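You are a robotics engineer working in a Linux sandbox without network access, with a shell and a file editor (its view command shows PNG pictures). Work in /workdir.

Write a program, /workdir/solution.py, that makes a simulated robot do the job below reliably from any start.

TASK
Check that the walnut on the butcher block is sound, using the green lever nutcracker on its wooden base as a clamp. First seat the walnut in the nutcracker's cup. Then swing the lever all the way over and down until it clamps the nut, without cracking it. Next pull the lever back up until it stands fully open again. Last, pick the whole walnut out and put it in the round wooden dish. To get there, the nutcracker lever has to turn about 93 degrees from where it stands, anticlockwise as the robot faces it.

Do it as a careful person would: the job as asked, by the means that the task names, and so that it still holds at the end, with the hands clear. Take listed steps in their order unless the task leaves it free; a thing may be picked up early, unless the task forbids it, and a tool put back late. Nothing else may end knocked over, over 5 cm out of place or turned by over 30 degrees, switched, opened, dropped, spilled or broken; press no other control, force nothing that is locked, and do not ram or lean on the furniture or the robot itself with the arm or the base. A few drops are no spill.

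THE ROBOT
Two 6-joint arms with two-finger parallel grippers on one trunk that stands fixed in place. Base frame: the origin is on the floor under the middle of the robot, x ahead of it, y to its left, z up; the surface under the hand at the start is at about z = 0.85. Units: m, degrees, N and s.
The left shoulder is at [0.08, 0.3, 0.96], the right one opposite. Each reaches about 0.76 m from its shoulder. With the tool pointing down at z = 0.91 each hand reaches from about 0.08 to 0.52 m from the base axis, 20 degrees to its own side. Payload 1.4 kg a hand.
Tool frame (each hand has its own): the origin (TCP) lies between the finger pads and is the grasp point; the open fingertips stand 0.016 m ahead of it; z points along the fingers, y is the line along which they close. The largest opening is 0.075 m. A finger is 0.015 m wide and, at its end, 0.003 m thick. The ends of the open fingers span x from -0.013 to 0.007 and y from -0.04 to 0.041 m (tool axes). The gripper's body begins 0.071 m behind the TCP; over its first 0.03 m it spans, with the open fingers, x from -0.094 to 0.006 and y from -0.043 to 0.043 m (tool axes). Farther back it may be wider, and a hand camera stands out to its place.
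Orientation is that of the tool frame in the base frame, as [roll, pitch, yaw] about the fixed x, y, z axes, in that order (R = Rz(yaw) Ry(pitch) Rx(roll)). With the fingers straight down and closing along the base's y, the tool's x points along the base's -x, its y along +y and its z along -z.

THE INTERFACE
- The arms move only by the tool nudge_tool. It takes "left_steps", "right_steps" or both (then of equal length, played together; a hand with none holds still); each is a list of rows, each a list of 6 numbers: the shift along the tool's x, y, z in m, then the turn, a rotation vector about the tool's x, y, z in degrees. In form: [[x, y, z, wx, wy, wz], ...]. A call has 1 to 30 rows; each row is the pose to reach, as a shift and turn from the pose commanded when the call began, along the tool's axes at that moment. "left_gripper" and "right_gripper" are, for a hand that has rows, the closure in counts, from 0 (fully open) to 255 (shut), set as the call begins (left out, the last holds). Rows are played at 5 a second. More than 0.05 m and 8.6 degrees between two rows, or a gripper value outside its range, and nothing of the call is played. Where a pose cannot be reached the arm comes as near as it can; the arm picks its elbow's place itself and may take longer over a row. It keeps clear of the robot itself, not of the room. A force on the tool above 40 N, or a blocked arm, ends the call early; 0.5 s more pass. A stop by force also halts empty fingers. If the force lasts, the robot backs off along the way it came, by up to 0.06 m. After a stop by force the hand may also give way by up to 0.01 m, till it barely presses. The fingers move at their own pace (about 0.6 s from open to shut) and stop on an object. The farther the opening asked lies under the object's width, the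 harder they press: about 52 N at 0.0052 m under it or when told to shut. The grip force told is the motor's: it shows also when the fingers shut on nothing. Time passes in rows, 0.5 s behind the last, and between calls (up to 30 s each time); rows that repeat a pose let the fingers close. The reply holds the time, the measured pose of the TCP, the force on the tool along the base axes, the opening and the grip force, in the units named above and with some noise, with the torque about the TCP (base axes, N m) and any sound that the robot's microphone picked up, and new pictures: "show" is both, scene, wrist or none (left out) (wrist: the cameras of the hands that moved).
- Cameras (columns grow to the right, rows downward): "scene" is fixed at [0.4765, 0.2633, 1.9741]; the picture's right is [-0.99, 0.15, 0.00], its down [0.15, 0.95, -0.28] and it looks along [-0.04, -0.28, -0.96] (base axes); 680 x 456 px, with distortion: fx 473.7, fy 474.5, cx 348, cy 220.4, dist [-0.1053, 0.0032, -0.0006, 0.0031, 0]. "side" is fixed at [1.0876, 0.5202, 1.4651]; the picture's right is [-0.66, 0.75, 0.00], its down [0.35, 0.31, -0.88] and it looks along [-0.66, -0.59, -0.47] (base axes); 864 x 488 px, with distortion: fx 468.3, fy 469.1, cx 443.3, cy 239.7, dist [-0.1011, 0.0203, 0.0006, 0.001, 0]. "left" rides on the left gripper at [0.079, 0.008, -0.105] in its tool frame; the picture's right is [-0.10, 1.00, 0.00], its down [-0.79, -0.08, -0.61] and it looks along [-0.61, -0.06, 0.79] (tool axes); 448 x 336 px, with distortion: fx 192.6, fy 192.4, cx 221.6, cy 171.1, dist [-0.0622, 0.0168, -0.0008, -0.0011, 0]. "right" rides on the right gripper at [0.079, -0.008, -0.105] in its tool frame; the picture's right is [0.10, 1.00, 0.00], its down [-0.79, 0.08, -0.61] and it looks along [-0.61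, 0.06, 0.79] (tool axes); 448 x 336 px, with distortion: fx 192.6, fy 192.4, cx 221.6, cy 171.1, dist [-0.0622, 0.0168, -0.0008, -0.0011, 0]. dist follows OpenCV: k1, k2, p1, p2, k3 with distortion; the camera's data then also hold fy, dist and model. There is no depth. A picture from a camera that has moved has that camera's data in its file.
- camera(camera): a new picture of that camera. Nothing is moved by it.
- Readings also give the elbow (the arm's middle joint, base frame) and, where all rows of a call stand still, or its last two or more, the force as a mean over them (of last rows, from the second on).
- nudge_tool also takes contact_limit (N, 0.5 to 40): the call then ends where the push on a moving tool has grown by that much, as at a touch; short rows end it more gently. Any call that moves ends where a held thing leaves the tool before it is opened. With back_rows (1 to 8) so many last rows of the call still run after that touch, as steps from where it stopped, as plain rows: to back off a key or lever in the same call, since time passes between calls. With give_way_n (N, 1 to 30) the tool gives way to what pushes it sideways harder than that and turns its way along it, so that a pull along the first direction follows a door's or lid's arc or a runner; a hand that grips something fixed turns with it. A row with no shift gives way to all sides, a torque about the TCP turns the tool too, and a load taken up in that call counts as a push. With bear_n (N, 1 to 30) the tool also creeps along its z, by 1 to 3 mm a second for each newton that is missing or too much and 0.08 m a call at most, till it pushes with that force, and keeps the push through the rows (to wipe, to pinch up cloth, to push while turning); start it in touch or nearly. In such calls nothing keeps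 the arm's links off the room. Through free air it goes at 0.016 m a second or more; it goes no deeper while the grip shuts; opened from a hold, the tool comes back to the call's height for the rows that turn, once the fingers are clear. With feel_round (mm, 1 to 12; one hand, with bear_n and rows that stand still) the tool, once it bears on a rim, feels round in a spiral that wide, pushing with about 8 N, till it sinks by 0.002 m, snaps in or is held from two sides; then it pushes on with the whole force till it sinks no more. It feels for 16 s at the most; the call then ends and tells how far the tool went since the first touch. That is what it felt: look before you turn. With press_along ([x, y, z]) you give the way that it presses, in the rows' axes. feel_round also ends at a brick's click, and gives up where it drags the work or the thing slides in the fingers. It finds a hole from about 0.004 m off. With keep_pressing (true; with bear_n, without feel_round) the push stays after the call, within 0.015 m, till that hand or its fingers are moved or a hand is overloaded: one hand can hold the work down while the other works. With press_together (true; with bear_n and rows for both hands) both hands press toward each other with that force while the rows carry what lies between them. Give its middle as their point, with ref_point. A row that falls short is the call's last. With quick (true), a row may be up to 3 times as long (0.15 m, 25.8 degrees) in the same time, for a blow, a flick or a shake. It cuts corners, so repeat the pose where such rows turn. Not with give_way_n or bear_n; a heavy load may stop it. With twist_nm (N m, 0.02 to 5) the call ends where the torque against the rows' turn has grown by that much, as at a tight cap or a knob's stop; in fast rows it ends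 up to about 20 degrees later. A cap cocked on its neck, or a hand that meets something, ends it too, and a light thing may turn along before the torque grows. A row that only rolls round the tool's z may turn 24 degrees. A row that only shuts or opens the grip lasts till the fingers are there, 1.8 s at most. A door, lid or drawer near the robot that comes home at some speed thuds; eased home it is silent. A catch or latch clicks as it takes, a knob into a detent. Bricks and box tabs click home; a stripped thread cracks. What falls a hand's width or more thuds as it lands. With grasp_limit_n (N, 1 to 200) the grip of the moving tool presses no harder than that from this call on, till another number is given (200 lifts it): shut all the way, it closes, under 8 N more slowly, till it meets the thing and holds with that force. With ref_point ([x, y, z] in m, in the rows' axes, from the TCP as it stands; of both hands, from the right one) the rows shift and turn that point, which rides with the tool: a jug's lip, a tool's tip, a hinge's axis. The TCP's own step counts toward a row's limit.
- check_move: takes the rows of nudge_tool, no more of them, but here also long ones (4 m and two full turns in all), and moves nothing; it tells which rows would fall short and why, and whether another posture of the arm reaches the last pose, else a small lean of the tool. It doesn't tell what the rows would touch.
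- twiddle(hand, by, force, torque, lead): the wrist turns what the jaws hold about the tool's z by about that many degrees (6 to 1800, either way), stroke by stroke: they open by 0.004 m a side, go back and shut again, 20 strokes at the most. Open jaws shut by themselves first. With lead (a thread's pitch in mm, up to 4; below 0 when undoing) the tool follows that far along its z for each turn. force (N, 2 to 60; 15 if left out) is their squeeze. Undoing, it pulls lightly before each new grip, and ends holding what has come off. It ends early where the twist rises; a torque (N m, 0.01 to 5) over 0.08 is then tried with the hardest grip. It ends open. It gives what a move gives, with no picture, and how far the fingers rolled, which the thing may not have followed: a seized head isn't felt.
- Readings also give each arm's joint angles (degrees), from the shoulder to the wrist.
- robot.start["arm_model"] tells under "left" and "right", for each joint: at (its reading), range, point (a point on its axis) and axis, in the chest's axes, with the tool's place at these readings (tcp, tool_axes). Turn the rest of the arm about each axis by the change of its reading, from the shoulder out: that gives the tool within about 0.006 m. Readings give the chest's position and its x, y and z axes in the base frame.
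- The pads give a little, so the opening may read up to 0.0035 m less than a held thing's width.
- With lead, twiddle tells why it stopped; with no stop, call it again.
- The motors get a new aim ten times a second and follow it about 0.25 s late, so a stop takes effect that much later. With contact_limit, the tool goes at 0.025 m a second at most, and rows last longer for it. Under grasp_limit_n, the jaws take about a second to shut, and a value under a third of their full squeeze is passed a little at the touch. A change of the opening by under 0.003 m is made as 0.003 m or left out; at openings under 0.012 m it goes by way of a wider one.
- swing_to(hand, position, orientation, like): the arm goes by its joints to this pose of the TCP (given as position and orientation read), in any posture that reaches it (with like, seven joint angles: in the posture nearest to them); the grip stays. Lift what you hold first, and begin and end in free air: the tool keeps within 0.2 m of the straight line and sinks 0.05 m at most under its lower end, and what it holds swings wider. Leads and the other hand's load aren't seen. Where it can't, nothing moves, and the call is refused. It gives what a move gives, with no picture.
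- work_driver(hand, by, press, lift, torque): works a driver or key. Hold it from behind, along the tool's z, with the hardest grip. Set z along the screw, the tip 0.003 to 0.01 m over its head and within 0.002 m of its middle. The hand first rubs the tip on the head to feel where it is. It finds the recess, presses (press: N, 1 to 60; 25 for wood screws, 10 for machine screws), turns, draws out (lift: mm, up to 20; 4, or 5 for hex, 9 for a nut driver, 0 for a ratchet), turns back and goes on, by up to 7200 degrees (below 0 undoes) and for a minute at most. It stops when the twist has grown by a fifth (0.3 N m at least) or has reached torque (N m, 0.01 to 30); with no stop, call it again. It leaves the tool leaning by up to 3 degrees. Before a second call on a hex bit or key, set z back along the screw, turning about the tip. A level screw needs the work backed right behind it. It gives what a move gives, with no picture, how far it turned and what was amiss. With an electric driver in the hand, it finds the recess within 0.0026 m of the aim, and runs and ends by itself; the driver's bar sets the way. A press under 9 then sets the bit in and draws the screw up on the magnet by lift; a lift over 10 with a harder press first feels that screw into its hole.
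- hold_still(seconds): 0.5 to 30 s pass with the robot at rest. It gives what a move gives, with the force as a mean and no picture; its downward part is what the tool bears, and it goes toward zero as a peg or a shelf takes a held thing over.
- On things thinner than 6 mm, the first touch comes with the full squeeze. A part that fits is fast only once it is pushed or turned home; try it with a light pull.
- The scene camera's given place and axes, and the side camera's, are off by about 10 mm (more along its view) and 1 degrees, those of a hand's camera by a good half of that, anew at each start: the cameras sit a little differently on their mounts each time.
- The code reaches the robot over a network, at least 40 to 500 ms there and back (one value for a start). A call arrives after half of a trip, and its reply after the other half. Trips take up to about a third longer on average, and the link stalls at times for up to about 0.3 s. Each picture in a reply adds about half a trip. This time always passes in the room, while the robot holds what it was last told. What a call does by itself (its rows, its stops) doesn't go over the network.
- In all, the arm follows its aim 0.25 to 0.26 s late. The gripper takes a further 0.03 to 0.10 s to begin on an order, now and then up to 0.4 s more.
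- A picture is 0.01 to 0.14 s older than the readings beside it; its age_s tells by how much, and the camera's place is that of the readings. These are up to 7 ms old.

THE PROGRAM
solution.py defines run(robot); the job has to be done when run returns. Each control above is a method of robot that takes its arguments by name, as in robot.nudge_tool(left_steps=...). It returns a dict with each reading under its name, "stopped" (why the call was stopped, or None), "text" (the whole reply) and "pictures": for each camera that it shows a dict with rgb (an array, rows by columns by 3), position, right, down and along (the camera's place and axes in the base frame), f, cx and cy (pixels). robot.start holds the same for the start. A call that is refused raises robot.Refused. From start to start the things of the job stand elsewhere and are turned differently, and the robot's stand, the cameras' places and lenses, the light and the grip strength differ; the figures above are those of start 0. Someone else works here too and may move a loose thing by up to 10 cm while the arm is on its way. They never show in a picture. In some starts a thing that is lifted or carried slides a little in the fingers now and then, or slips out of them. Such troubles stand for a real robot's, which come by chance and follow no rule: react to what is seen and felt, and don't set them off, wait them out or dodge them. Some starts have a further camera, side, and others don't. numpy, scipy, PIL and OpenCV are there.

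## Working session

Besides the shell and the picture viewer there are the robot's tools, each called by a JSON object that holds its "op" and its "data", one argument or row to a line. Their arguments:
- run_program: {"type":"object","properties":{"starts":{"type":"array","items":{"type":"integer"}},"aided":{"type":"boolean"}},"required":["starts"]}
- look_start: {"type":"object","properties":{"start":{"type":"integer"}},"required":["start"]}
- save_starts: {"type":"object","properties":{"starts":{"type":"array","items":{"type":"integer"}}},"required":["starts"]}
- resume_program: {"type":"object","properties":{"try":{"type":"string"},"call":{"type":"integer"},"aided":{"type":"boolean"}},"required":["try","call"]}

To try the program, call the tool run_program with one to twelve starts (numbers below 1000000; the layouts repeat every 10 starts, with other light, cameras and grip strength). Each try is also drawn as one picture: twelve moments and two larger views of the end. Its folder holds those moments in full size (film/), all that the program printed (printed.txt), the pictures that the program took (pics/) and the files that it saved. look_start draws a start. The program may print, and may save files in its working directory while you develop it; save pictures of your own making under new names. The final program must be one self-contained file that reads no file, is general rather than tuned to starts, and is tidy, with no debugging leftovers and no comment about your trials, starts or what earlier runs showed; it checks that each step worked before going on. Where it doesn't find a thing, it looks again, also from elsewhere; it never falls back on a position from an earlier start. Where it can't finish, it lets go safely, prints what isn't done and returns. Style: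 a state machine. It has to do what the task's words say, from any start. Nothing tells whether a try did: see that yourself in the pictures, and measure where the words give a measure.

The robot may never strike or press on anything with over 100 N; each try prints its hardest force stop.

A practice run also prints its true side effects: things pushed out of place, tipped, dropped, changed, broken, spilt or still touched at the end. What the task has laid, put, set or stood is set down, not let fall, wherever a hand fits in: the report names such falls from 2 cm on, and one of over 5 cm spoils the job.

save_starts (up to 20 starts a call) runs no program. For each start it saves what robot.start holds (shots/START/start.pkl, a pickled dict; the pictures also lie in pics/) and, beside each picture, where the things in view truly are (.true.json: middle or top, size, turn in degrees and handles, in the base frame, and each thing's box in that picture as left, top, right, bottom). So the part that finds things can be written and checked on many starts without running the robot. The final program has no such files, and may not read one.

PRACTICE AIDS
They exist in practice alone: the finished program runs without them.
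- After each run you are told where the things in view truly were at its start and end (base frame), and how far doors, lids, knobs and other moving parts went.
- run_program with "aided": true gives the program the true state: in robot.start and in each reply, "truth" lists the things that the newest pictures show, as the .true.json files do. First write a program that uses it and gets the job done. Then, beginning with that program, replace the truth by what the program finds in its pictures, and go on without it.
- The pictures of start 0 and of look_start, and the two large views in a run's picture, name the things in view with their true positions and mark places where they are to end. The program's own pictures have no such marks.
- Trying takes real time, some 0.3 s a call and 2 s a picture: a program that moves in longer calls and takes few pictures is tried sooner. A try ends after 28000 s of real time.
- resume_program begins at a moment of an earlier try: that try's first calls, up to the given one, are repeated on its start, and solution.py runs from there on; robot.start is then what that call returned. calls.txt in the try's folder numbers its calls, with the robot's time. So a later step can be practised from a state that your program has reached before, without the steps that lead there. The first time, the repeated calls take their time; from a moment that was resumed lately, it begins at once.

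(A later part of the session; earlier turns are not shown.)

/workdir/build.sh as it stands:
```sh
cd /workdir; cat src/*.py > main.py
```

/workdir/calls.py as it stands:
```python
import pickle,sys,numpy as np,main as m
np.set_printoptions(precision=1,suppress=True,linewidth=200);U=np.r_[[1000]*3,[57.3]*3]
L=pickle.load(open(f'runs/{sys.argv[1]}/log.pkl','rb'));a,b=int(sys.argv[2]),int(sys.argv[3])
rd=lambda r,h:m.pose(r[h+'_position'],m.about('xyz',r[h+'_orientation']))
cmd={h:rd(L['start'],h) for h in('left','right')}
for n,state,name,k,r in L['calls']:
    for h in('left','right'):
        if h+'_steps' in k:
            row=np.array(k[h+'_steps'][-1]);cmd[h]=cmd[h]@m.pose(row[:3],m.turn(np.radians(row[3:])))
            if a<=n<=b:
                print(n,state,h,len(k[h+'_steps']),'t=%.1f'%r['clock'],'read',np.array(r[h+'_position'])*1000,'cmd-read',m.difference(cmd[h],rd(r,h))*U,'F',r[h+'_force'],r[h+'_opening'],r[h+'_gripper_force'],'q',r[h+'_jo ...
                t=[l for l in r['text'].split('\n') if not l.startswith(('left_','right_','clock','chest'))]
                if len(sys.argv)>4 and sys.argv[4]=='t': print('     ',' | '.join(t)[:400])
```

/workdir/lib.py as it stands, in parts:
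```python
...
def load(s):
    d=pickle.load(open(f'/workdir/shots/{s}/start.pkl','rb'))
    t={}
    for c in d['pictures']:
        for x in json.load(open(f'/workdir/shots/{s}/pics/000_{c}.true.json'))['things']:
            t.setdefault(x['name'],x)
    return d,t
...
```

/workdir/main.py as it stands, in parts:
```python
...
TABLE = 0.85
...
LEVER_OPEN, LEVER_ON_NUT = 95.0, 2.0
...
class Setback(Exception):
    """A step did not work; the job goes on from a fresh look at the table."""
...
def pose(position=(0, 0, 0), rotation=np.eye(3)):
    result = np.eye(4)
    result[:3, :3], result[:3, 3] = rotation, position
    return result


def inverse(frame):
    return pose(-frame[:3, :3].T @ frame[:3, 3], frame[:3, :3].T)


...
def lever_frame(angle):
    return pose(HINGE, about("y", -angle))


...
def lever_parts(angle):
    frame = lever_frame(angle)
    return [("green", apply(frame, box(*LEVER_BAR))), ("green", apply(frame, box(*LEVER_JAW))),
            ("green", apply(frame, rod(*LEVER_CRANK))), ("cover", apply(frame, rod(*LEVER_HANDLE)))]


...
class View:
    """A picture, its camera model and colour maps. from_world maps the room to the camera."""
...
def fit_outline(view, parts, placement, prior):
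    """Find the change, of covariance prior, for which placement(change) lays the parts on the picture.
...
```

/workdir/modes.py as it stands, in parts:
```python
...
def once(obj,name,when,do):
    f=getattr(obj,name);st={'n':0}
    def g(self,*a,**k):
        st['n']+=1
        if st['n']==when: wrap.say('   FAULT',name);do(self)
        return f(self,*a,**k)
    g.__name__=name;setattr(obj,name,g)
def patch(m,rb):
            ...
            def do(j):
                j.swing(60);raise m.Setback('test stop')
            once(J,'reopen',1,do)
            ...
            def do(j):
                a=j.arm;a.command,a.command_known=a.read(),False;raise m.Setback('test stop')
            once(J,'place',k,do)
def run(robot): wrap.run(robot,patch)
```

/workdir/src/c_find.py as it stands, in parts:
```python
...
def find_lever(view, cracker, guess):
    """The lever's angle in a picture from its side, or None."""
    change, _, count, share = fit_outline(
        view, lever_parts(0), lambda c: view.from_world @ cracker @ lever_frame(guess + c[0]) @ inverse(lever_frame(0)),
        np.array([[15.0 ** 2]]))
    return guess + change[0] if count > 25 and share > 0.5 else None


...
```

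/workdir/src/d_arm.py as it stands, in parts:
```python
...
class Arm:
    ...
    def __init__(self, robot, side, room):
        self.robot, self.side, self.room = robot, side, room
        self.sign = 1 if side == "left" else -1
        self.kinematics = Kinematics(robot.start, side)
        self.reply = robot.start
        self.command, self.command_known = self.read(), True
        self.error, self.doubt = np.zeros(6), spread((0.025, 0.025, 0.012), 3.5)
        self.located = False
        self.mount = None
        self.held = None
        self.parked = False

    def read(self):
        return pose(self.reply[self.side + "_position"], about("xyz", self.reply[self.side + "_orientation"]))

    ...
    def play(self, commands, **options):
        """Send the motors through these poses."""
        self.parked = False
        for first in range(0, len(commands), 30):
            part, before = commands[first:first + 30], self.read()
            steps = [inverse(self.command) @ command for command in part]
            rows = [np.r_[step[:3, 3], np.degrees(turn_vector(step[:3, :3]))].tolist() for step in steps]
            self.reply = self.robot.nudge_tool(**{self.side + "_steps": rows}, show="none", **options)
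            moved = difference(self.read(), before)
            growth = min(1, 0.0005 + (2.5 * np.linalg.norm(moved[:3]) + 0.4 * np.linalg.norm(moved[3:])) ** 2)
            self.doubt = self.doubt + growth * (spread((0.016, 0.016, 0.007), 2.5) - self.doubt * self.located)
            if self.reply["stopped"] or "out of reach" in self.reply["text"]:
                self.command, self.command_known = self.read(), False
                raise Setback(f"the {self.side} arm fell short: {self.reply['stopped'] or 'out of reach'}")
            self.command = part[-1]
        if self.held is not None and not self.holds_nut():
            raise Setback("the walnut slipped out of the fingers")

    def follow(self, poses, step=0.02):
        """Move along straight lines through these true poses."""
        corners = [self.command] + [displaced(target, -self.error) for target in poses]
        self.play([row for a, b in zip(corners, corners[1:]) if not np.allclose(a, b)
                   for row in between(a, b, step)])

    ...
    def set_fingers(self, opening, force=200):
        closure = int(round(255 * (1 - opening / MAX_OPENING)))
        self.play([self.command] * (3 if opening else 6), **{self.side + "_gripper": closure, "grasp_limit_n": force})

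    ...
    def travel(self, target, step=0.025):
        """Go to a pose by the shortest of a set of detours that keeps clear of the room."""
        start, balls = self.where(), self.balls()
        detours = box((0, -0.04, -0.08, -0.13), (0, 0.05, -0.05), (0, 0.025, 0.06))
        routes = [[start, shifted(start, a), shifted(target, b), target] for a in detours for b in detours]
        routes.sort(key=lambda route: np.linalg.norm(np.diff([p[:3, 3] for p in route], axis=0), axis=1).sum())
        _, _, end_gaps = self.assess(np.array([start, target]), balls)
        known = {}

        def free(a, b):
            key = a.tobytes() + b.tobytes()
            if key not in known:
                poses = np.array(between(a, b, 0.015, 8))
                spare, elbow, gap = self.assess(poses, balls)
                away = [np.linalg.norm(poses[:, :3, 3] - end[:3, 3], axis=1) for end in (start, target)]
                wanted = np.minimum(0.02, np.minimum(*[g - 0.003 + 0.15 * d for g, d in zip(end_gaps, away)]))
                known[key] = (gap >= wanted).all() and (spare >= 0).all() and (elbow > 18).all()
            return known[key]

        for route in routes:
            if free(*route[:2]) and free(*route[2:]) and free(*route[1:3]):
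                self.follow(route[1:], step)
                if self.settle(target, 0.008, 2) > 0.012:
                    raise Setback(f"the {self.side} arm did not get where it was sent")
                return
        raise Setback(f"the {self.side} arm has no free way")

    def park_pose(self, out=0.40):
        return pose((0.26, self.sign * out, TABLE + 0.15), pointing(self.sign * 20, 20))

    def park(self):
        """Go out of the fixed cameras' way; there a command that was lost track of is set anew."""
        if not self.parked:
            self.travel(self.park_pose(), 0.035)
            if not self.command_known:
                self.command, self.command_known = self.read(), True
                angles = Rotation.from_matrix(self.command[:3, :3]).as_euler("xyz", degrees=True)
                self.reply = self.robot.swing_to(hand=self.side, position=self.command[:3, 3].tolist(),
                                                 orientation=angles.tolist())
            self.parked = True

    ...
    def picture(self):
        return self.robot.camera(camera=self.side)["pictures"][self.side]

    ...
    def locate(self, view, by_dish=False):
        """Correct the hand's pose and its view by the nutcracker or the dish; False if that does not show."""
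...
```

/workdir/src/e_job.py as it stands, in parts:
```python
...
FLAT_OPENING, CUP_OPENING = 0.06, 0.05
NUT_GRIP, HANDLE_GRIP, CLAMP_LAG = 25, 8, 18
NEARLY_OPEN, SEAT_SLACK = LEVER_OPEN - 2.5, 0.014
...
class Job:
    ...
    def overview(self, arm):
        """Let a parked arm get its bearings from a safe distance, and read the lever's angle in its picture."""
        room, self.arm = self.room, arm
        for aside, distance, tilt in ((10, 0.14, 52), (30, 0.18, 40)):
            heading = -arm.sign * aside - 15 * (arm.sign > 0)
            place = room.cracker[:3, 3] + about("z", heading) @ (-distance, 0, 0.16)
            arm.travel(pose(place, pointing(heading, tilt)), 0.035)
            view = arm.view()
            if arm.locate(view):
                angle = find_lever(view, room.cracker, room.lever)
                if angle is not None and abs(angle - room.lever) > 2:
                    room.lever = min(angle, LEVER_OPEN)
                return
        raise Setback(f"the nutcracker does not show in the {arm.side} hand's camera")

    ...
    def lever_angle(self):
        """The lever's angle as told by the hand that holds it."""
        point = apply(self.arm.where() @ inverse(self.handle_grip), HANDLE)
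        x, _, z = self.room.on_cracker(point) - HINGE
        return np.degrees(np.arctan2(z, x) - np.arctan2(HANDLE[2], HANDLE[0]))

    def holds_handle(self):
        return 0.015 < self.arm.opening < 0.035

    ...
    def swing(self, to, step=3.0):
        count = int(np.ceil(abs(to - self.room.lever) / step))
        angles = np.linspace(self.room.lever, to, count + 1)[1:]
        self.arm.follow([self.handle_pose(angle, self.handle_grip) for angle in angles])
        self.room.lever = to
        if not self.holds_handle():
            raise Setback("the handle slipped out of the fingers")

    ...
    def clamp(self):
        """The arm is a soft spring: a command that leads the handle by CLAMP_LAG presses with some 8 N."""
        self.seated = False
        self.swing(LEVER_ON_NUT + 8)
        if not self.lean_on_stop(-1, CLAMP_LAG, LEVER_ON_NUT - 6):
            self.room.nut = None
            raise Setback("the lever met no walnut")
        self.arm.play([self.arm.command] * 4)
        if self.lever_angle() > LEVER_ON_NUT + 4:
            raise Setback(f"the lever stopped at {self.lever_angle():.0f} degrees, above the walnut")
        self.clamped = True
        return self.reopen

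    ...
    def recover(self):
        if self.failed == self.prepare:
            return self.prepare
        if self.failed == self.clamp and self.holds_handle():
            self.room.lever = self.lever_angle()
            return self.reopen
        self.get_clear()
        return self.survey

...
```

```bash
cd /workdir && cut -c1-200 runs/017_start10/trace.txt | grep -A20 FAULT
```

```text
   FAULT reopen
recover call 123 t=180.3 nut [ 0.5486 -0.0272  0.8865] true [0.54, -0.026, 0.886] lever 56.6
survey call 125 t=183.5 nut [ 0.5486 -0.0272  0.8865] true [0.541, -0.026, 0.886] lever 1.8
   cracker 127 scene [ 6.4 -1.9  0.7]
   nut 127 scene 0.54 None 
decide call 127 t=187.8 nut [ 0.5481 -0.0276  0.8865] true [0.541, -0.026, 0.886] lever 1.8
take_handle call 127 t=187.8 nut [ 0.5481 -0.0276  0.8865] true [0.541, -0.026, 0.886] lever 1.8
   look 130 right fit 195 0.44 | 197 0.44 LOST err [ 7.5 -5.8 -3.4  0.6  0.7  2.5] sd [16.  16.   7.   2.5  2.5  2.5]
   look 133 right fit 101 0.37 | 101 0.37 LOST err [ 7.5 -5.8 -3.4  0.6  0.7  2.5] sd [16.  16.   7.   2.5  2.5  2.5]
   SETBACK the nutcracker does not show in the right hand's camera
recover call 133 t=196.9 nut [ 0.5481 -0.0276  0.8865] true [0.541, -0.026, 0.886] lever 1.8
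survey call 133 t=196.9 nut [ 0.5481 -0.0276  0.8865] true [0.541, -0.026, 0.886] lever 1.8
   cracker 135 scene [ 6.4 -1.8  0.8]
   nut 135 scene 0.53 None 
decide call 135 t=200.0 nut [ 0.5481 -0.0275  0.8865] true [0.541, -0.026, 0.886] lever 1.8
take_handle call 135 t=200.0 nut [ 0.5481 -0.0275  0.8865] true [0.541, -0.026, 0.886] lever 1.8
   look 138 right fit 186 0.43 | 186 0.43 LOST err [ 7.5 -5.8 -3.4  0.6  0.7  2.5] sd [16.  16.   7.   2.5  2.5  2.5]
   look 141 right fit 108 0.38 | 111 0.40 LOST err [ 7.5 -5.8 -3.4  0.6  0.7  2.5] sd [16.  16.   7.   2.5  2.5  2.5]
   SETBACK the nutcracker does not show in the right hand's camera
recover call 141 t=209.5 nut [ 0.5481 -0.0275  0.8865] true [0.541, -0.026, 0.886] lever 1.8
survey call 141 t=209.5 nut [ 0.5481 -0.0275  0.8865] true [0.541, -0.026, 0.886] lever 1.8
```

View /workdir/runs/017_start4/film.png

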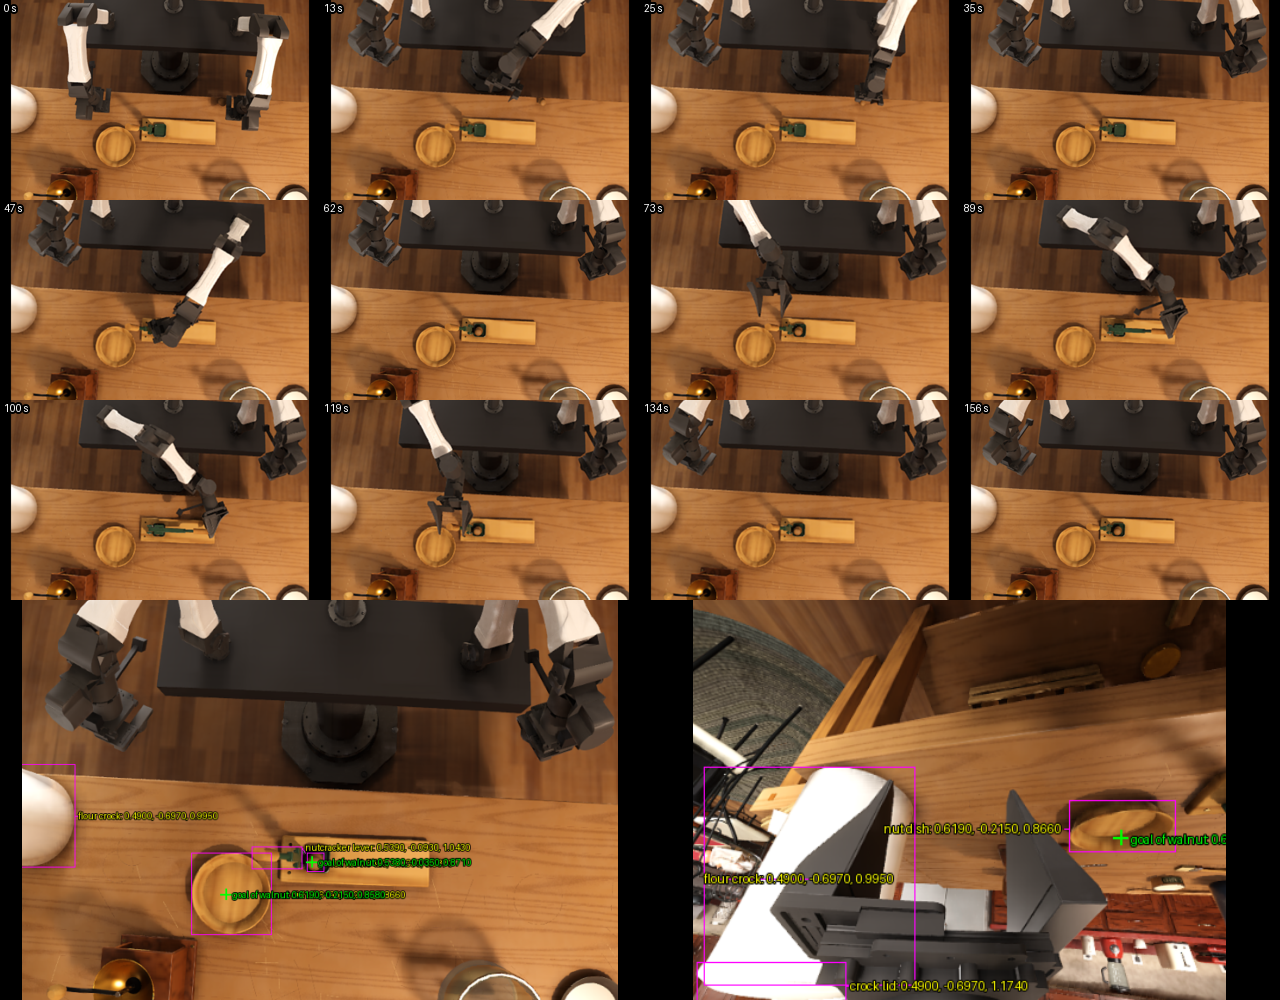

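```bash
cd /workdir && python calls.py 017_start4 55 80 | cut -c1-190; python calls.py 017_start4 69 72 t | cut -c1-420; for s in 015_start43 015_start44 015_start48; do python calls.py $s 1 200 | grep " clamp " | tail -3| cut -c1-190; done
```

```text
55 clamp right 29 t=88.5 read [561.  158.5 984.7] cmd-read [  3.7 -13.9 -15.   -2.7   1.1  -3.4] F [-4.6, -6.7, 1.5] 0.0216 11.0 q 
56 clamp right 2 t=89.5 read [560.2 161.7 975.4] cmd-read [  4.5 -14.9 -13.4  -2.3   0.9  -3.4] F [0.6, 1.2, -0.1] 0.0212 10.9 q 
57 clamp right 2 t=90.5 read [560.1 163.9 967.5] cmd-read [  4.6 -15.1 -13.4  -2.4   0.8  -3.5] F [-1.1, 1.8, 0.9] 0.0212 10.5 q 
58 clamp right 2 t=91.5 read [559.8 165.8 960.3] cmd-read [  4.9 -15.4 -14.   -2.7   0.8  -3.6] F [-0.8, 0.4, 2.0] 0.0212 10.3 q 
59 clamp right 2 t=92.4 read [559.6 168.2 948.8] cmd-read [  5.1 -16.4 -10.5  -2.    0.4  -3.8] F [-5.5, -6.4, 3.2] 0.0216 11.2 q 
60 clamp right 2 t=93.4 read [559.2 169.8 941.2] cmd-read [  5.5 -16.8 -10.9  -2.1   0.4  -3.8] F [-5.3, -5.1, 2.3] 0.0212 10.8 q 
61 clamp right 2 t=94.3 read [559.  170.5 937.6] cmd-read [  5.6 -16.7 -15.3  -3.    0.6  -3.8] F [-2.5, -0.3, 3.0] 0.0216 10.5 q 
62 clamp right 2 t=95.3 read [559.  171.1 934.9] cmd-read [  5.6 -16.7 -20.6  -4.1   1.   -3.3] F [-7.3, -8.2, 4.3] 0.0216 10.9 q 
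63 clamp right 2 t=96.2 read [559.1 171.3 934.7] cmd-read [  5.5 -16.7 -28.5  -5.6   1.7  -3.2] F [-2.0, 1.3, 2.5] 0.0216 11.3 q 
64 clamp right 2 t=97.2 read [559.5 171.9 933.1] cmd-read [  5.1 -17.3 -34.9  -6.9   2.4  -3. ] F [-5.6, -4.0, 4.3] 0.0216 11.1 q 
65 clamp right 2 t=98.7 read [559.7 171.9 932.9] cmd-read [  4.9 -17.5 -42.8  -8.1   3.2  -2.6] F [-3.3, -2.4, 4.4] 0.022 10.7 q 
66 clamp right 2 t=100.1 read [559.9 172.  932.2] cmd-read [  4.7 -18.2 -50.1  -9.    4.3  -2.3] F [-6.4, -3.5, 4.8] 0.0223 10.7 q 
67 clamp right 2 t=101.6 read [560.1 172.1 931.9] cmd-read [  4.6 -19.1 -57.9  -9.9   5.1  -2. ] F [-6.5, -4.5, 6.3] 0.023 11.7 q 
68 clamp right 2 t=103.0 read [560.2 172.  931.8] cmd-read [  4.5 -20.2 -65.7 -10.9   5.6  -2.1] F [-2.6, 0.3, 6.3] 0.0234 11.0 q 
69 clamp right 2 t=104.5 read [560.7 172.2 931. ] cmd-read [  4.  -21.8 -72.9 -11.3   6.7  -2.4] F [-6.0, -3.6, 7.1] 0.0241 11.1 q 
70 clamp right 2 t=106.5 read [561.  172.2 939.4] cmd-read [  3.7 -23.4 -89.2 -15.8   8.6  -2.6] F [-0.3, -0.1, -0.1] 0.0241 9.1 q 
71 reopen right 30 t=113.0 read [ 567.9  -64.  1128.6] cmd-read [ 26.2  17.5 -24.6 -11.8   6.4  -3.8] F [0.9, 3.8, -0.5] 0.0212 9.0 q 
72 reopen right 2 t=114.0 read [ 569.4  -87.1 1128.1] cmd-read [ 24.   17.  -19.6 -11.5   6.3  -3.5] F [2.4, 3.3, 0.0] 0.0212 9.0 q 
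73 reopen right 8 t=116.1 read [ 569.6 -120.5 1123.2] cmd-read [ 22.3  18.3 -12.4 -11.6   6.1  -3.6] F [3.6, 5.6, -0.6] 0.0212 8.4 q 
74 reopen right 4 t=117.5 read [ 567.5 -113.5 1124.2] cmd-read [ 25.2  26.  -13.9 -12.6   5.8  -2.6] F [-6.2, -3.7, -2.9] 0.0212 8.6 q 
75 reopen right 3 t=119.5 read [ 567.4 -113.4 1124. ] cmd-read [ 25.3  25.9 -13.7 -12.6   5.8  -2.7] F [0.1, -0.1, 1.0] 0.0749 0.1 q 
76 reopen right 5 t=121.0 read [ 514.6  -99.8 1112.8] cmd-read [ 18.1  24.9 -16.8 -12.3   7.4  -2.7] F [2.9, 1.4, -1.3] 0.0749 0.1 q 
77 survey right 16 t=124.8 read [ 287.  -416.6 1028.1] cmd-read [  0.9  27.2  79.  -12.1   7.8  -2.4] F [-4.2, 3.2, -4.6] 0.0749 0.1 q 
78 survey right 4 t=126.2 read [ 286.2 -421.  1014.9] cmd-read [ -0.8  24.5  78.1 -12.2   7.8  -2.5] F [1.2, 1.0, 2.0] 0.0749 0.1 q 
79 survey right 2 t=127.1 read [ 285.8 -419.4 1012.5] cmd-read [ -0.4  24.4  79.8 -12.6   7.4  -2.6] F [-1.4, 0.7, -1.0] 0.0749 0.1 q 
80 survey right 2 t=128.1 read [ 286.5 -417.1 1028.7] cmd-read [  1.4  27.7  78.4 -12.5   7.6  -2.5] F [2.0, 1.3, 2.5] 0.0749 0.0 q 
69 clamp right 2 t=104.5 read [560.7 172.2 931. ] cmd-read [  4.  -21.8 -72.9 -11.3   6.7  -2.4] F [-6.0, -3.6, 7.1] 0.0241 11.1 q [54.2, 70.6, 0.0, 62.5, -44.5, 124.0, -93.5]
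      right joints allow a turn about the tool's z of: [210.0, -20.0]
70 clamp right 2 t=106.5 read [561.  172.2 939.4] cmd-read [  3.7 -23.4 -89.2 -15.8   8.6  -2.6] F [-0.3, -0.1, -0.1] 0.0241 9.1 q [54.1, 70.9, 0.0, 62.4, -47.7, 123.7, -93.6]
      right joints allow a turn about the tool's z of: [210.0, -20.0] | stops so far: 1 | stopped in row 2 (right hand): the arm was blocked; the commanded pose is now the measured one
71 reopen right 30 t=113.0 read [ 567.9  -64.  1128.6] cmd-read [ 26.2  17.5 -24.6 -11.8   6.4  -3.8] F [0.9, 3.8, -0.5] 0.0212 9.0 q [34.9, 18.1, 0.0, 106.1, -47.4, 122.7, -12.0]
      right joints allow a turn about the tool's z of: [120.0, -100.0] | stops so far: 1
72 reopen right 2 t=114.0 read [ 569.4  -87.1 1128.1] cmd-read [ 24.   17.  -19.6 -11.5   6.3  -3.5] F [2.4, 3.3, 0.0] 0.0212 9.0 q [32.3, 15.9, 0.0, 109.0, -47.8, 122.2, -6.0]
      right joints allow a turn about the tool's z of: [120.0, -110.0] | stops so far: 1
63 clamp right 2 t=100.9 read [538.  117.9 942. ] cmd-read [  0.3  -4.5 -70.6 -11.3   7.8   0.4] F [-6.0, -5.5, 7.3] 0.0238 8.9 q 
64 clamp right 2 t=101.9 read [538.3 117.8 941.4] cmd-read [  0.1  -5.8 -77.9 -12.2   8.5   0.3] F [-3.9, -2.7, 8.6] 0.024 10.9 q 
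65 clamp right 4 t=103.3 read [538.4 117.8 941.4] cmd-read [ -0.   -5.8 -77.9 -12.2   8.5   0.3] F [-5.4, -2.9, 8.1] 0.024 11.2 q 
64 clamp right 2 t=103.9 read [543.9 167.7 927.5] cmd-read [ -0.2 -11.9 -69.9 -10.4   6.6  -0.4] F [-2.8, -2.5, 7.8] 0.0235 9.8 q 
65 clamp right 2 t=105.0 read [544.3 167.6 926.8] cmd-read [ -0.6 -13.2 -77.1 -11.2   7.5  -0.7] F [-9.0, -9.0, 9.6] 0.0238 11.8 q 
66 clamp right 4 t=106.4 read [544.3 167.8 927. ] cmd-read [ -0.6 -13.4 -77.3 -11.2   7.5  -0.7] F [-6.0, -4.8, 7.8] 0.0238 11.0 q 
64 clamp right 2 t=99.8 read [545.4 166.5 927.2] cmd-read [ -1.1 -10.1 -67.7 -10.4   6.3  -0.6] F [-3.1, -3.7, 8.5] 0.0235 9.9 q 
65 clamp right 2 t=101.2 read [545.8 166.7 926.7] cmd-read [ -1.5 -11.7 -75.1 -11.3   7.4  -0.9] F [-3.0, -4.2, 8.0] 0.0238 11.3 q 
66 clamp right 4 t=102.6 read [545.8 166.7 926.7] cmd-read [ -1.5 -11.7 -75.1 -11.3   7.4  -0.9] F [-3.9, -4.3, 8.1] 0.0238 10.0 q 
```

```bash
cd /workdir && cat > t32.py <<'E'
import glob,pickle,numpy as np,main as m
o=[]
for f in sorted(glob.glob('runs/0*/log.pkl')):
    if int(f[5:8])<13: continue
    L=pickle.load(open(f,'rb'));prev=None
    for v in L['views']:
        if v['kind']=='look' and prev=='scene' and v['state'] in('pick','take_handle','carry_on') and v['located']:
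            view=m.View(v['pic']);view.from_world=v['from_world'];view.covers=v['covers'];r=[]
            for g in(95,2):
                c,_,n,s=m.fit_outline(view,m.lever_parts(0),lambda c: view.from_world@v['cracker']@m.lever_frame(g+c[0])@m.inverse(m.lever_frame(0)),np.array([[15.**2]]))
                r+=[g+c[0],n,s]
            o.append(r)
        prev=v['kind']
o=np.array(o);np.set_printoptions(precision=2,suppress=True);print(len(o));print(o[np.argsort(o[:,2])[:5]]);print(o[np.argsort(-o[:,5])[:4]])
E
python t32.py; grep -l "lever seen None" runs/*/trace.txt; python - <<'E'
import pickle
L=pickle.load(open('/workdir/runs/017_start4/log.pkl','rb'))
for n,s,name,k,r in L['calls'][22:26]: print(n,name,r.get('clock'),r.get('left_position'),r.get('left_orientation'),r.get('left_joint angles'),k if name=='swing_to' else '')
print(L['calls'][24][4]['text'][-400:])
E
```

```text
100
[[ 94.9   37.     0.53 -20.47   4.     0.03]
 [ 94.95  59.     0.56  17.9    0.     0.  ]
 [ 94.99  52.     0.56 -15.13   3.     0.03]
 [ 94.69  26.     0.57 -28.81   8.     0.06]
 [ 94.91  42.     0.58 -46.37   6.     0.06]]
[[ 95.01  51.     0.77 -56.71  13.     0.12]
 [ 94.59  67.     0.7  -35.93  11.     0.11]
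 [ 95.01  54.     0.63 -54.91  12.     0.11]
 [ 94.99  74.     0.82 -29.38  10.     0.1 ]]
23 nudge_tool 32.5 [0.3984, 0.2353, 0.9007] [-179.3, 41.0, 174.3] [11.8, -5.6, 0.0, 135.6, 9.1, 93.3, 4.6] 
24 nudge_tool 34.5 [0.2615, 0.3775, 1.0007] [179.0, 17.7, -158.6] [-20.2, -18.8, 0.0, 115.0, 66.1, 91.3, 1.1] 
25 swing_to 35.3 [0.2615, 0.3776, 1.0007] [178.9, 17.7, -158.6] [-20.2, -18.8, 0.0, 115.1, 66.0, 91.4, 1.1] {'hand': 'left', 'position': [0.2615, 0.3775, 1.0007], 'orientation': [179.0, 17.700000000000006, -158.6]}
26 camera None None None None 
_position: [0.2614, -0.4013, 1.0005]
right_orientation: [-179.4, 20.0, 159.9]
right_force: [1.1, -1.0, 1.3]
right_ft_torque: [-0.03, -0.01, -0.05]
right_opening: 0.0749
right_gripper_force: 0.0
right_joint angles: [-26.8, -18.9, 0.0, 115.5, 63.5, 88.3, -6.3]
right_elbow: [0.0009, -0.2698, 1.2099]
chest position: [-0.0001, 0.0, 0.9601]
chest axes: [[1.0, 0.0, 0.0], [0.0, 1.0, 0.0], [0.0, 0.0, 1.0]]
```

```bash
cd /workdir && python - <<'E'
def sub(f,a,b):
    t=open(f).read();assert t.count(a)==1,(f,a,t.count(a));open(f,'w').write(t.replace(a,b))
c,d,e='src/c_find.py','src/d_arm.py','src/e_job.py'
sub(c,"return guess + change[0] if count > 25 and share > 0.5 else None","return guess + change[0] if count > 18 and share > 0.35 else None")
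sub(d,"        self.command, self.command_known = self.read(), True\n        self.error,","        self.command = self.read()\n        self.error,")
sub(d,'''                self.command, self.command_known = self.read(), False
                raise Setback(f"the {self.side} arm fell short: {self.reply['stopped'] or 'out of reach'}")
''','''                self.halt(self.reply["stopped"] or "out of reach")
''')
sub(d,'''    def follow(self, poses, step=0.02):
''','''    def halt(self, reason):
        """After a move that fell short, command the pose that is read, so that the command is known again."""
        self.command = self.read()
        self.reply = self.robot.swing_to(hand=self.side, position=self.reply[self.side + "_position"],
                                         orientation=self.reply[self.side + "_orientation"],
                                         like=self.reply[self.side + "_joint angles"])
        raise Setback(f"the {self.side} arm fell short: {reason}")

    def follow(self, poses, step=0.02):
''')
sub(d,'''                    raise Setback(f"the {self.side} arm did not get where it was sent")
''','''                    self.halt("it did not get where it was sent")
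''')
sub(d,'''    def park_pose(self, out=0.40):
        return pose((0.26, self.sign * out, TABLE + 0.15)''','''    def park_pose(self):
        return pose((0.26, self.sign * 0.4, TABLE + 0.15)''')
sub(d,'''        """Go out of the fixed cameras' way; there a command that was lost track of is set anew."""
''','''        """Go out of the fixed cameras' way."""
''')
sub(d,'''            if not self.command_known:
                self.command, self.command_known = self.read(), True
                angles = Rotation.from_matrix(self.command[:3, :3]).as_euler("xyz", degrees=True)
                self.reply = self.robot.swing_to(hand=self.side, position=self.command[:3, 3].tolist(),
                                                 orientation=angles.tolist())
''','')
sub(e,'''            view = arm.view()
            if arm.locate(view):
                angle = find_lever(view, room.cracker, room.lever)
                if angle is not None and abs(angle - room.lever) > 2:
                    room.lever = min(angle, LEVER_OPEN)
                return
''','''            view, believed = arm.view(), room.lever
            for guess in (believed, LEVER_OPEN, LEVER_ON_NUT):
                room.lever = guess
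                angle = find_lever(view, room.cracker, guess) if arm.locate(view) else None
                if angle is not None:
                    room.lever = min(angle, LEVER_OPEN) if abs(angle - guess) > 2 else guess
                    return
            room.lever = believed
''')
sub(e,'''        """Let a parked arm get its bearings from a safe distance, and read the lever's angle in its picture."""
''','''        """Let a parked arm get its bearings from a safe distance, and read the lever's angle in its picture.

        A lever that is not as believed has fallen open or shut."""
''')
sub(e,"NUT_GRIP, HANDLE_GRIP, CLAMP_LAG = 25, 8, 18","NUT_GRIP, HANDLE_GRIP, CLAMP_LAG = 25, 8, 14")
sub(e,"presses with some 8 N","presses it with some 6 N")
sub(e,'''        if self.failed == self.clamp and self.holds_handle():
''','''        if self.handle_grip is not None and self.holds_handle() and self.failed != self.reopen:
''')
sub('modes.py','''                a=j.arm;a.command,a.command_known=a.read(),False;raise m.Setback('test stop')
            once(J,'place',k,do)
''','''                j.arm.halt('test stop')
            once(J,'place',k,do)
        if name=='block':
            def do(j): m.CLAMP_LAG=26
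            once(J,'clamp',1,do)
            def undo(j): m.CLAMP_LAG=14
            once(J,'reopen',1,undo)
''')
E
sh build.sh; grep -n "lean cmd -" runs/01[2-4]_*/trace.txt | cut -c1-90 | head -14; sed -n '/def recover/,/def get_clear/p' src/e_job.py
```

```text
runs/013_start154/trace.txt:39:   lean cmd -14.0 is 0.5 [-4.2, -1.6, 5.7] 0.023 [56.2, 71.
runs/014_start1050/trace.txt:35:   lean cmd -12.0 is 2.2 True [-3.2, -4.9, 6.7] 0.0227 [58
runs/014_start154/trace.txt:37:   lean cmd -14.0 is 0.8 True [-3.5, -2.7, 6.7] 0.023 [55.9
runs/014_start43/trace.txt:37:   lean cmd -12.0 is 1.6 True [-4.8, -6.4, 9.0] 0.0227 [55.9
runs/014_start44/trace.txt:37:   lean cmd -10.0 is 3.4 True [-1.8, -3.9, 6.4] 0.0225 [57.9
runs/014_start47/trace.txt:44:   lean cmd -10.0 is 3.0 True [-6.4, -9.4, 6.8] 0.0215 [57.3
runs/014_start48/trace.txt:41:   lean cmd -12.0 is 1.0 True [-4.3, -6.7, 7.0] 0.0229 [56.9
    def recover(self):
        if self.failed == self.prepare:
            return self.prepare
        if self.handle_grip is not None and self.holds_handle() and self.failed != self.reopen:
            self.room.lever = self.lever_angle()
            return self.reopen
        self.get_clear()
        return self.survey

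    def get_clear(self):
```

```bash
cd /workdir && python - <<'E'
def sub(f,a,b):
    t=open(f).read();assert t.count(a)==1,(f,a,t.count(a));open(f,'w').write(t.replace(a,b))
e='src/e_job.py'
sub(e,'''        if self.handle_grip is not None and self.holds_handle() and self.failed != self.reopen:
''','''        if self.handle_grip is not None and self.holds_handle() and self.lever_angle() < LEVER_OPEN - 10:
''')
sub(e,'''    def recover(self):
''','''    def recover(self):
        """Start over from a survey; but first open a lever that is still held, or it would fall."""
''')
sub('modes.py',"j.swing(60);raise m.Setback('test stop')","j.swing(40);j.arm.set_fingers(0.075);raise m.Setback('test stop')")
E
sh build.sh; echo "block halfopen giveup:1 giveup:3 nut:2 slip:5" > modes.txt
```

```text
(no output)
```

{"op": "run_program", "data": {
  "starts": [4,10,11,13,15,12],
  "aided": true
}}

```text
start 4: the program ran to its end; ended at 56 s after 43 calls; force stops 0; side effects: none; picture: runs/018_start4/film.png
truly, at the start (base frame, m): walnut middle [0.403, 0.234, 0.865], turned 33.0 degrees; nutcracker cup top [0.54, -0.03, 0.871], turned 90.0 degrees; nutcracker lever middle [0.54, -0.093, 1.043], turned to 95.0 degrees (shut -9.0, open 95.0); nut dish middle [0.619, -0.215, 0.866], turned 176.0 degrees; lever nutcracker middle [0.54, 0.05, 0.883], turned 90.0 degrees; flour crock middle [0.49, -0.697, 0.995], turned 180.0 degrees; butter churn middle [0.82, 0.32, 0.938], turned -90.0 degrees; churn crank middle [0.82, 0.297, 0.971], turned to -0.0 degrees (shut 0.0, open 360.0)
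truly, at the end (base frame, m): walnut middle [0.406, 0.223, 0.865], turned 32.0 degrees; nutcracker cup top [0.54, -0.03, 0.871], turned 90.0 degrees; nutcracker lever middle [0.54, -0.093, 1.043], turned to 95.0 degrees (shut -9.0, open 95.0); nut dish middle [0.619, -0.215, 0.866], turned 176.0 degrees; flour crock middle [0.49, -0.697, 0.995], turned 180.0 degrees; crock lid middle [0.49, -0.697, 1.174], turned 180.0 degrees
truly, parts that move: nutcracker lever turns from -9 (shut) to 95 (open) degrees: 95 at the start, 95 to 95 on the way, 95 at the end; churn crank turns from 0 (shut) to 360 (open) degrees: -0 at the start, -0 to -0 on the way, -0 at the end; coffee mill crank turns from 0 (shut) to 360 (open) degrees: 0 at the start, 0 to 0 on the way, 0 at the end
mode giveup:1
place: test stop
Not done: seat the walnut in the cup; clamp it; open the lever again; put the walnut in the dish.

start 10: the program ran to its end; ended at 346 s after 221 calls; force stops 0; side effects: none; picture: runs/018_start10/film.png
truly, at the start (base frame, m): walnut middle [0.589, 0.304, 0.865], turned 76.0 degrees; nutcracker cup top [0.54, -0.03, 0.871], turned 90.0 degrees; nutcracker lever middle [0.54, -0.093, 1.043], turned to 95.0 degrees (shut -9.0, open 95.0); nut dish middle [0.55, -0.328, 0.866], turned 160.0 degrees; lever nutcracker middle [0.54, 0.05, 0.883], turned 90.0 degrees; flour crock middle [0.49, -0.697, 0.995], turned 180.0 degrees; butter churn middle [0.82, 0.32, 0.938], turned -90.0 degrees; churn crank middle [0.82, 0.297, 0.971], turned to -0.0 degrees (shut 0.0, open 360.0)
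truly, at the end (base frame, m): walnut middle [0.532, -0.321, 0.87], turned 34.0 degrees; nutcracker cup top [0.539, -0.031, 0.871], turned 91.0 degrees; nutcracker lever middle [0.54, -0.094, 1.043], turned to 95.0 degrees (shut -9.0, open 95.0); nut dish middle [0.55, -0.328, 0.866], turned 160.0 degrees; flour crock middle [0.49, -0.697, 0.995], turned 180.0 degrees; crock lid middle [0.49, -0.697, 1.174], turned 180.0 degrees
truly, parts that move: nutcracker lever turns from -9 (shut) to 95 (open) degrees: 95 at the start, 1.6 to 95 on the way, 95 at the end; churn crank turns from 0 (shut) to 360 (open) degrees: -0 at the start, -0 to -0 on the way, -0 at the end; coffee mill crank turns from 0 (shut) to 360 (open) degrees: 0 at the start, 0 to 0 on the way, 0 at the end
mode block
clamp: the right arm fell short: stopped in row 2 (right hand): the arm was blocked; the commanded pose is now the measured one
reopen: the right arm fell short: stopped in row 4 (right hand): the held thing left the tool; the commanded pose is now the measured one
Done: the walnut was clamped, the lever stands open and the walnut lies in the dish.

start 11: the program ran to its end; ended at 166 s after 100 calls; force stops 0; side effects: none; picture: runs/018_start11/film.png
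truly, at the start (base frame, m): walnut middle [0.526, 0.168, 0.865], turned -16.0 degrees; nutcracker cup top [0.54, -0.13, 0.871], turned 90.0 degrees; nutcracker lever middle [0.54, -0.193, 1.043], turned to 95.0 degrees (shut -9.0, open 95.0); nut dish middle [0.622, -0.347, 0.866], turned 114.0 degrees; lever nutcracker middle [0.54, -0.05, 0.883], turned 90.0 degrees; tin cup middle [0.797, -0.47, 0.892], turned -180.0 degrees; butter churn middle [0.82, 0.22, 0.938], turned -90.0 degrees; churn crank middle [0.82, 0.197, 0.971], turned to -0.0 degrees (shut 0.0, open 360.0)
truly, at the end (base frame, m): walnut middle [0.614, -0.347, 0.87], turned -11.0 degrees; nutcracker cup top [0.542, -0.127, 0.871], turned 89.0 degrees; nutcracker lever middle [0.541, -0.19, 1.043], turned to 95.0 degrees (shut -9.0, open 95.0); nut dish middle [0.622, -0.347, 0.866], turned 114.0 degrees; lever nutcracker middle [0.544, -0.047, 0.883], turned 89.0 degrees
truly, parts that move: nutcracker lever turns from -9 (shut) to 95 (open) degrees: 95 at the start, 1.6 to 95 on the way, 95 at the end; churn crank turns from 0 (shut) to 360 (open) degrees: -0 at the start, -0 to -0 on the way, -0 at the end; coffee mill crank turns from 0 (shut) to 360 (open) degrees: 0 at the start, 0 to 0 on the way, 0 at the end
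mode giveup:3
Done: the walnut was clamped, the lever stands open and the walnut lies in the dish.

start 13: the program ran to its end; ended at 272 s after 157 calls; force stops 0; side effects: none; picture: runs/018_start13/film.png
truly, at the start (base frame, m): walnut middle [0.51, 0.278, 0.865], turned 48.0 degrees; nutcracker cup top [0.54, -0.08, 0.871], turned 90.0 degrees; nutcracker lever middle [0.54, -0.143, 1.043], turned to 95.0 degrees (shut -9.0, open 95.0); nut dish middle [0.585, -0.313, 0.866], turned 39.0 degrees; lever nutcracker middle [0.54, 0.0, 0.883], turned 90.0 degrees; tin cup middle [0.797, -0.42, 0.892], turned -180.0 degrees
truly, at the end (base frame, m): walnut middle [0.582, -0.313, 0.869], turned -1.0 degrees; nutcracker cup top [0.541, -0.08, 0.871], turned 90.0 degrees; nutcracker lever middle [0.54, -0.142, 1.043], turned to 94.5 degrees (shut -9.0, open 95.0); nut dish middle [0.585, -0.313, 0.866], turned 39.0 degrees; flour crock middle [0.49, -0.747, 0.995], turned 180.0 degrees; crock lid middle [0.49, -0.747, 1.174], turned 180.0 degrees
truly, parts that move: nutcracker lever turns from -9 (shut) to 95 (open) degrees: 95 at the start, 1.6 to 95 on the way, 94.5 at the end; churn crank turns from 0 (shut) to 360 (open) degrees: -0 at the start, -0 to -0 on the way, -0 at the end; coffee mill crank turns from 0 (shut) to 360 (open) degrees: 0 at the start, 0 to 0 on the way, 0 at the end
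mode halfopen
reopen: test stop
Done: the walnut was clamped, the lever stands open and the walnut lies in the dish.

start 15: the program ran to its end; ended at 318 s after 154 calls; force stops 0; side effects: none; picture: runs/018_start15/film.png
truly, at the start (base frame, m): walnut middle [0.394, 0.204, 0.865], turned -13.0 degrees; nutcracker cup top [0.54, -0.08, 0.871], turned 90.0 degrees; nutcracker lever middle [0.54, -0.143, 1.043], turned to 95.0 degrees (shut -9.0, open 95.0); nut dish middle [0.533, -0.305, 0.866], turned 48.0 degrees; lever nutcracker middle [0.54, 0.0, 0.883], turned 90.0 degrees; tin cup middle [0.797, -0.42, 0.892], turned -180.0 degrees; butter churn middle [0.82, 0.27, 0.938], turned -90.0 degrees; churn crank middle [0.82, 0.247, 0.971], turned to -0.0 degrees (shut 0.0, open 360.0)
truly, at the end (base frame, m): walnut middle [0.525, -0.312, 0.87], turned -70.0 degrees; nutcracker cup top [0.539, -0.08, 0.871], turned 91.0 degrees; nutcracker lever middle [0.54, -0.143, 1.043], turned to 95.0 degrees (shut -9.0, open 95.0); nut dish middle [0.533, -0.305, 0.866], turned 48.0 degrees; flour crock middle [0.49, -0.747, 0.995], turned 180.0 degrees; crock lid middle [0.49, -0.747, 1.174], turned 180.0 degrees
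truly, parts that move: nutcracker lever turns from -9 (shut) to 95 (open) degrees: 95 at the start, 1.8 to 95 on the way, 95 at the end; churn crank turns from 0 (shut) to 360 (open) degrees: -0 at the start, -0 to -0 on the way, -0 at the end; coffee mill crank turns from 0 (shut) to 360 (open) degrees: 0 at the start, 0 to 0 on the way, 0 at the end
mode nut:2
pick: the walnut has moved
Done: the walnut was clamped, the lever stands open and the walnut lies in the dish.

start 12: the program ran to its end; ended at 225 s after 129 calls; force stops 0; side effects: walnut was let fall 4 cm into its place; picture: runs/018_start12/film.png
truly, at the start (base frame, m): walnut middle [0.403, 0.256, 0.865], turned -103.0 degrees; nutcracker cup top [0.54, -0.03, 0.871], turned 90.0 degrees; nutcracker lever middle [0.54, -0.093, 1.043], turned to 95.0 degrees (shut -9.0, open 95.0); nut dish middle [0.488, -0.32, 0.866], turned 155.0 degrees; lever nutcracker middle [0.54, 0.05, 0.883], turned 90.0 degrees; flour crock middle [0.49, -0.697, 0.995], turned 180.0 degrees
truly, at the end (base frame, m): walnut middle [0.485, -0.313, 0.869], turned -164.0 degrees; nutcracker cup top [0.541, -0.03, 0.871], turned 90.0 degrees; nutcracker lever middle [0.541, -0.093, 1.043], turned to 95.0 degrees (shut -9.0, open 95.0); nut dish middle [0.488, -0.32, 0.866], turned 155.0 degrees; flour crock middle [0.49, -0.697, 0.995], turned 180.0 degrees; crock lid middle [0.49, -0.697, 1.174], turned 180.0 degrees
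truly, parts that move: nutcracker lever turns from -9 (shut) to 95 (open) degrees: 95 at the start, 1.8 to 95 on the way, 95 at the end; churn crank turns from 0 (shut) to 360 (open) degrees: -0 at the start, -0 to -0 on the way, -0 at the end; coffee mill crank turns from 0 (shut) to 360 (open) degrees: 0 at the start, 0 to 0 on the way, 0 at the end
mode slip:5
place: the walnut slipped out of the fingers
Done: the walnut was clamped, the lever stands open and the walnut lies in the dish.
```

```bash
cd /workdir && cut -c1-170 runs/018_start10/trace.txt | grep -A32 "FAULT clamp"; python - <<'E'
import pickle
L=pickle.load(open('/workdir/runs/018_start10/log.pkl','rb'))
i=[c[2] for c in L['calls']].index('swing_to')
for n,s,name,k,r in L['calls'][i-2:i+7]: print(n,name,r.get('clock'),r.get('right_position'),r.get('right_orientation'),r.get('right_force'),r.get('right_opening'),r.get('right_gripper_force'),len(k.get('right_steps',[])))
E
```

```text
   FAULT clamp
clamp call 52 t=83.6 nut [ 0.5492 -0.029   0.8865] true [0.542, -0.03, 0.887] lever 94.0
   STOPPED stopped in row 2 (right hand): the arm was blocked; the commanded pose is now the measured one
   SETBACK the right arm fell short: stopped in row 2 (right hand): the arm was blocked; the commanded pose is now the measured one
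recover call 71 t=112.3 nut [ 0.5492 -0.029   0.8865] true [0.541, -0.03, 0.886] lever 2.8
   FAULT reopen
reopen call 71 t=112.3 nut [ 0.5492 -0.029   0.8865] true [0.541, -0.03, 0.886] lever 2.8
   STOPPED stopped in row 4 (right hand): the held thing left the tool; the commanded pose is now the measured one
   SETBACK the right arm fell short: stopped in row 4 (right hand): the held thing left the tool; the commanded pose is now the measured one
recover call 73 t=114.6 nut [ 0.5492 -0.029   0.8865] true [0.541, -0.03, 0.887] lever 3.4
reopen call 73 t=114.6 nut [ 0.5492 -0.029   0.8865] true [0.541, -0.03, 0.887] lever 3.4
   lean cmd 101.0 is 96.8 True [4.6, 6.3, 1.2] 0.0221 [29.8, 11.6, 0.0, 122.1, -65.4, 121.1, 3.5]
survey call 79 t=129.3 nut [ 0.5492 -0.029   0.8865] true [0.54, -0.03, 0.887] lever 95.0
   cracker 81 scene [ 6.7 -2.5  0.9]
   nut 81 scene 0.82 [ 0.5476 -0.0311  0.8865] [ 1.   1.4 -0.5]
decide call 81 t=133.2 nut [ 0.5476 -0.0311  0.8865] true [0.54, -0.03, 0.887] lever 95.0
pick call 81 t=133.2 nut [ 0.5476 -0.0311  0.8865] true [0.54, -0.03, 0.887] lever 95.0
   look 84 left fit 213 0.82  err [ 7.5  4.1 -8.8  1.   2.8  0.6] sd [2.3 2.8 2.1 0.4 0.8 0.7]
   lever seen 94.8589325123912
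   look 88 left fit 137 0.72  err [ 4.8  6.4 -7.3  0.2  2.2  0.9] sd [1.4 2.6 1.4 0.8 0.6 0.8]
   nut 88 left 0.82 [ 0.5485 -0.0312  0.8865] [ 1.8  1.2 -0.5]
   sight err [ 4.7  6.4 -7.3  0.2  2.3  0.9] nut [ 0.5483 -0.031   0.8865] [ 1.7  1.4 -0.5]
   settle 90 calls 1 miss [-1.7 -1.1 -0.8 -0.1 -0.  -0.1] lead [ -1.7  -1.1 -10.1] F [-0.4, -0.3, 1.5] op 0.0486 nut [0.54, -0.03, 0.887]
   look 92 left fit 103 0.67 | 113 0.71  err [ 6.9 11.7 -7.3 -0.2  2.   0.9] sd [0.8 1.2 0.8 0.6 0.5 0.5]
   nut 92 left 0.87 [ 0.5471 -0.0292  0.8865] [ 0.5  3.3 -0.5]
   sight err [ 6.9 11.6 -7.3 -0.2  2.   0.9] nut [ 0.5474 -0.0302  0.8865] [ 0.8  2.3 -0.5]
   settle 94 calls 2 miss [ 0.9 -0.5  5.  -0.3 -0.5  0.2] lead [ 0.3 -1.5  3.4] F [0.6, 0.5, -0.7] op 0.0486 nut [0.54, -0.03, 0.887]
   settle 98 calls 1 miss [-0.3  0.3 -2.9  0.2  0.2 -0. ] lead [-0.3  0.3 -6.9] F [-7.9, 2.8, -1.9] op 0.0352 nut [0.541, -0.031, 0.92]
place call 98 t=160.1 nut [ 0.5474 -0.0302  0.8865] true [0.541, -0.031, 0.92] lever 95.0
   look 101 left fit 96 0.63 | 100 0.60  err [ 4.5 10.2 -7.7 -0.1  2.1  0.6] sd [1.1 2.  1.1 0.5 0.5 0.6]
   look 104 left fit 108 0.65 | 108 0.67  err [ 6.5 11.6 -7.4 -0.3  2.   0.2] sd [0.9 1.4 0.9 0.5 0.5 0.5]
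   settle 105 calls 1 miss [ 1.  -0.2  5.2 -0.5 -0.6 -0.1] lead [-0.2  1.3 -0.1] F [3.2, -0.8, 0.9] op 0.0352 nut [0.538, -0.03, 0.902]
   settle 108 calls 2 miss [-1.   1.3  0.6  0.4  0.4  0.1] lead [-2.9  3.2 -6.2] F [-1.8, 0.5, 0.6] op 0.0352 nut [0.54, -0.032, 0.887]
69 nudge_tool 109.5 [0.5407, 0.1647, 0.9426] [-81.5, -2.7, -75.4] [-3.6, -4.3, 10.2] 0.0246 11.7 2
70 nudge_tool 111.5 [0.5402, 0.1624, 0.952] [-78.7, -1.4, -75.3] [-1.3, -1.6, 0.3] 0.025 8.6 2
71 swing_to 112.3 [0.5404, 0.1615, 0.9524] [-78.5, -0.6, -75.3] [0.8, 2.1, -1.0] 0.0246 6.3 0
72 nudge_tool 113.8 [0.5403, 0.1611, 0.9533] [-85.8, 10.1, -72.7] [0.1, 0.8, -0.6] 0.0214 11.5 30
73 swing_to 114.6 [0.5403, 0.1611, 0.9532] [-85.9, 10.0, -72.7] [-0.2, 0.6, 0.0] 0.0214 11.0 0
74 nudge_tool 121.0 [0.5472, -0.0945, 1.1357] [20.7, 70.4, 18.5] [7.1, 3.7, -0.5] 0.0214 11.5 29
75 nudge_tool 123.2 [0.5461, -0.1183, 1.1319] [36.1, 67.3, 34.2] [5.6, 4.2, 1.9] 0.0214 11.7 8
76 nudge_tool 124.7 [0.5444, -0.1188, 1.132] [38.0, 66.4, 37.3] [4.6, 6.3, 1.2] 0.0221 11.5 2
77 nudge_tool 126.1 [0.5434, -0.1162, 1.1321] [35.5, 67.3, 34.8] [2.3, -0.4, -0.7] 0.0218 9.2 4
```

```bash
cd /workdir && awk 'length>120{print FILENAME": "FNR": "length}' src/*.py; python -m pyflakes main.py 2>&1 | head; python - <<'E'
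import ast,re,collections
t=open('/workdir/main.py').read();tree=ast.parse(t)
names=[n.name for n in ast.walk(tree) if isinstance(n,(ast.FunctionDef,ast.ClassDef))]
for n in tree.body:
    if isinstance(n,ast.Assign): names+=[x.id for tg in n.targets for x in ast.walk(tg) if isinstance(x,ast.Name)]
for n in names:
    if len(re.findall(r'\b'+n+r'\b',t))<2: print('unused',n)
for a in set(re.findall(r'self\.(\w+)',t)):
    if len(re.findall(r'\.'+a+r'\b',t))<2 and 'def '+a not in t: print('attr once',a)
E
grep -n -B3 -A1 "^# -----" main.py | head -60
```

```text
src/d_arm.py: 121: 123
python3.13: No module named pyflakes
29-    """A step did not work; the job goes on from a fresh look at the table."""
30-
31-
32:# ---------------------------------------------------------------- geometry
33-
--
101-    return pose(HINGE, about("y", -angle))
102-
103-
104:# ---------------------------------------------------------------- shapes, as convex parts
105-
--
185-    return np.array(balls)
186-
187-
188:# ---------------------------------------------------------------- pictures and outline fitting
189-
--
374-
375-
376-
377:# ---------------------------------------------------------------- finding things
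378-
--
533-    rays = ray + box(*[np.arange(-0.007, 0.0071, 0.0007)] * 2, [0])[:, :2] @ across(ray)
534-    best = rays[symmetry(view, eye + rays).argmax()]
535-    return eye + best * ray[2] / best[2]
536:# ---------------------------------------------------------------- the room and the arms
537-
--
914-        return True
915-
916-
917:# ---------------------------------------------------------------- the job
918-
```

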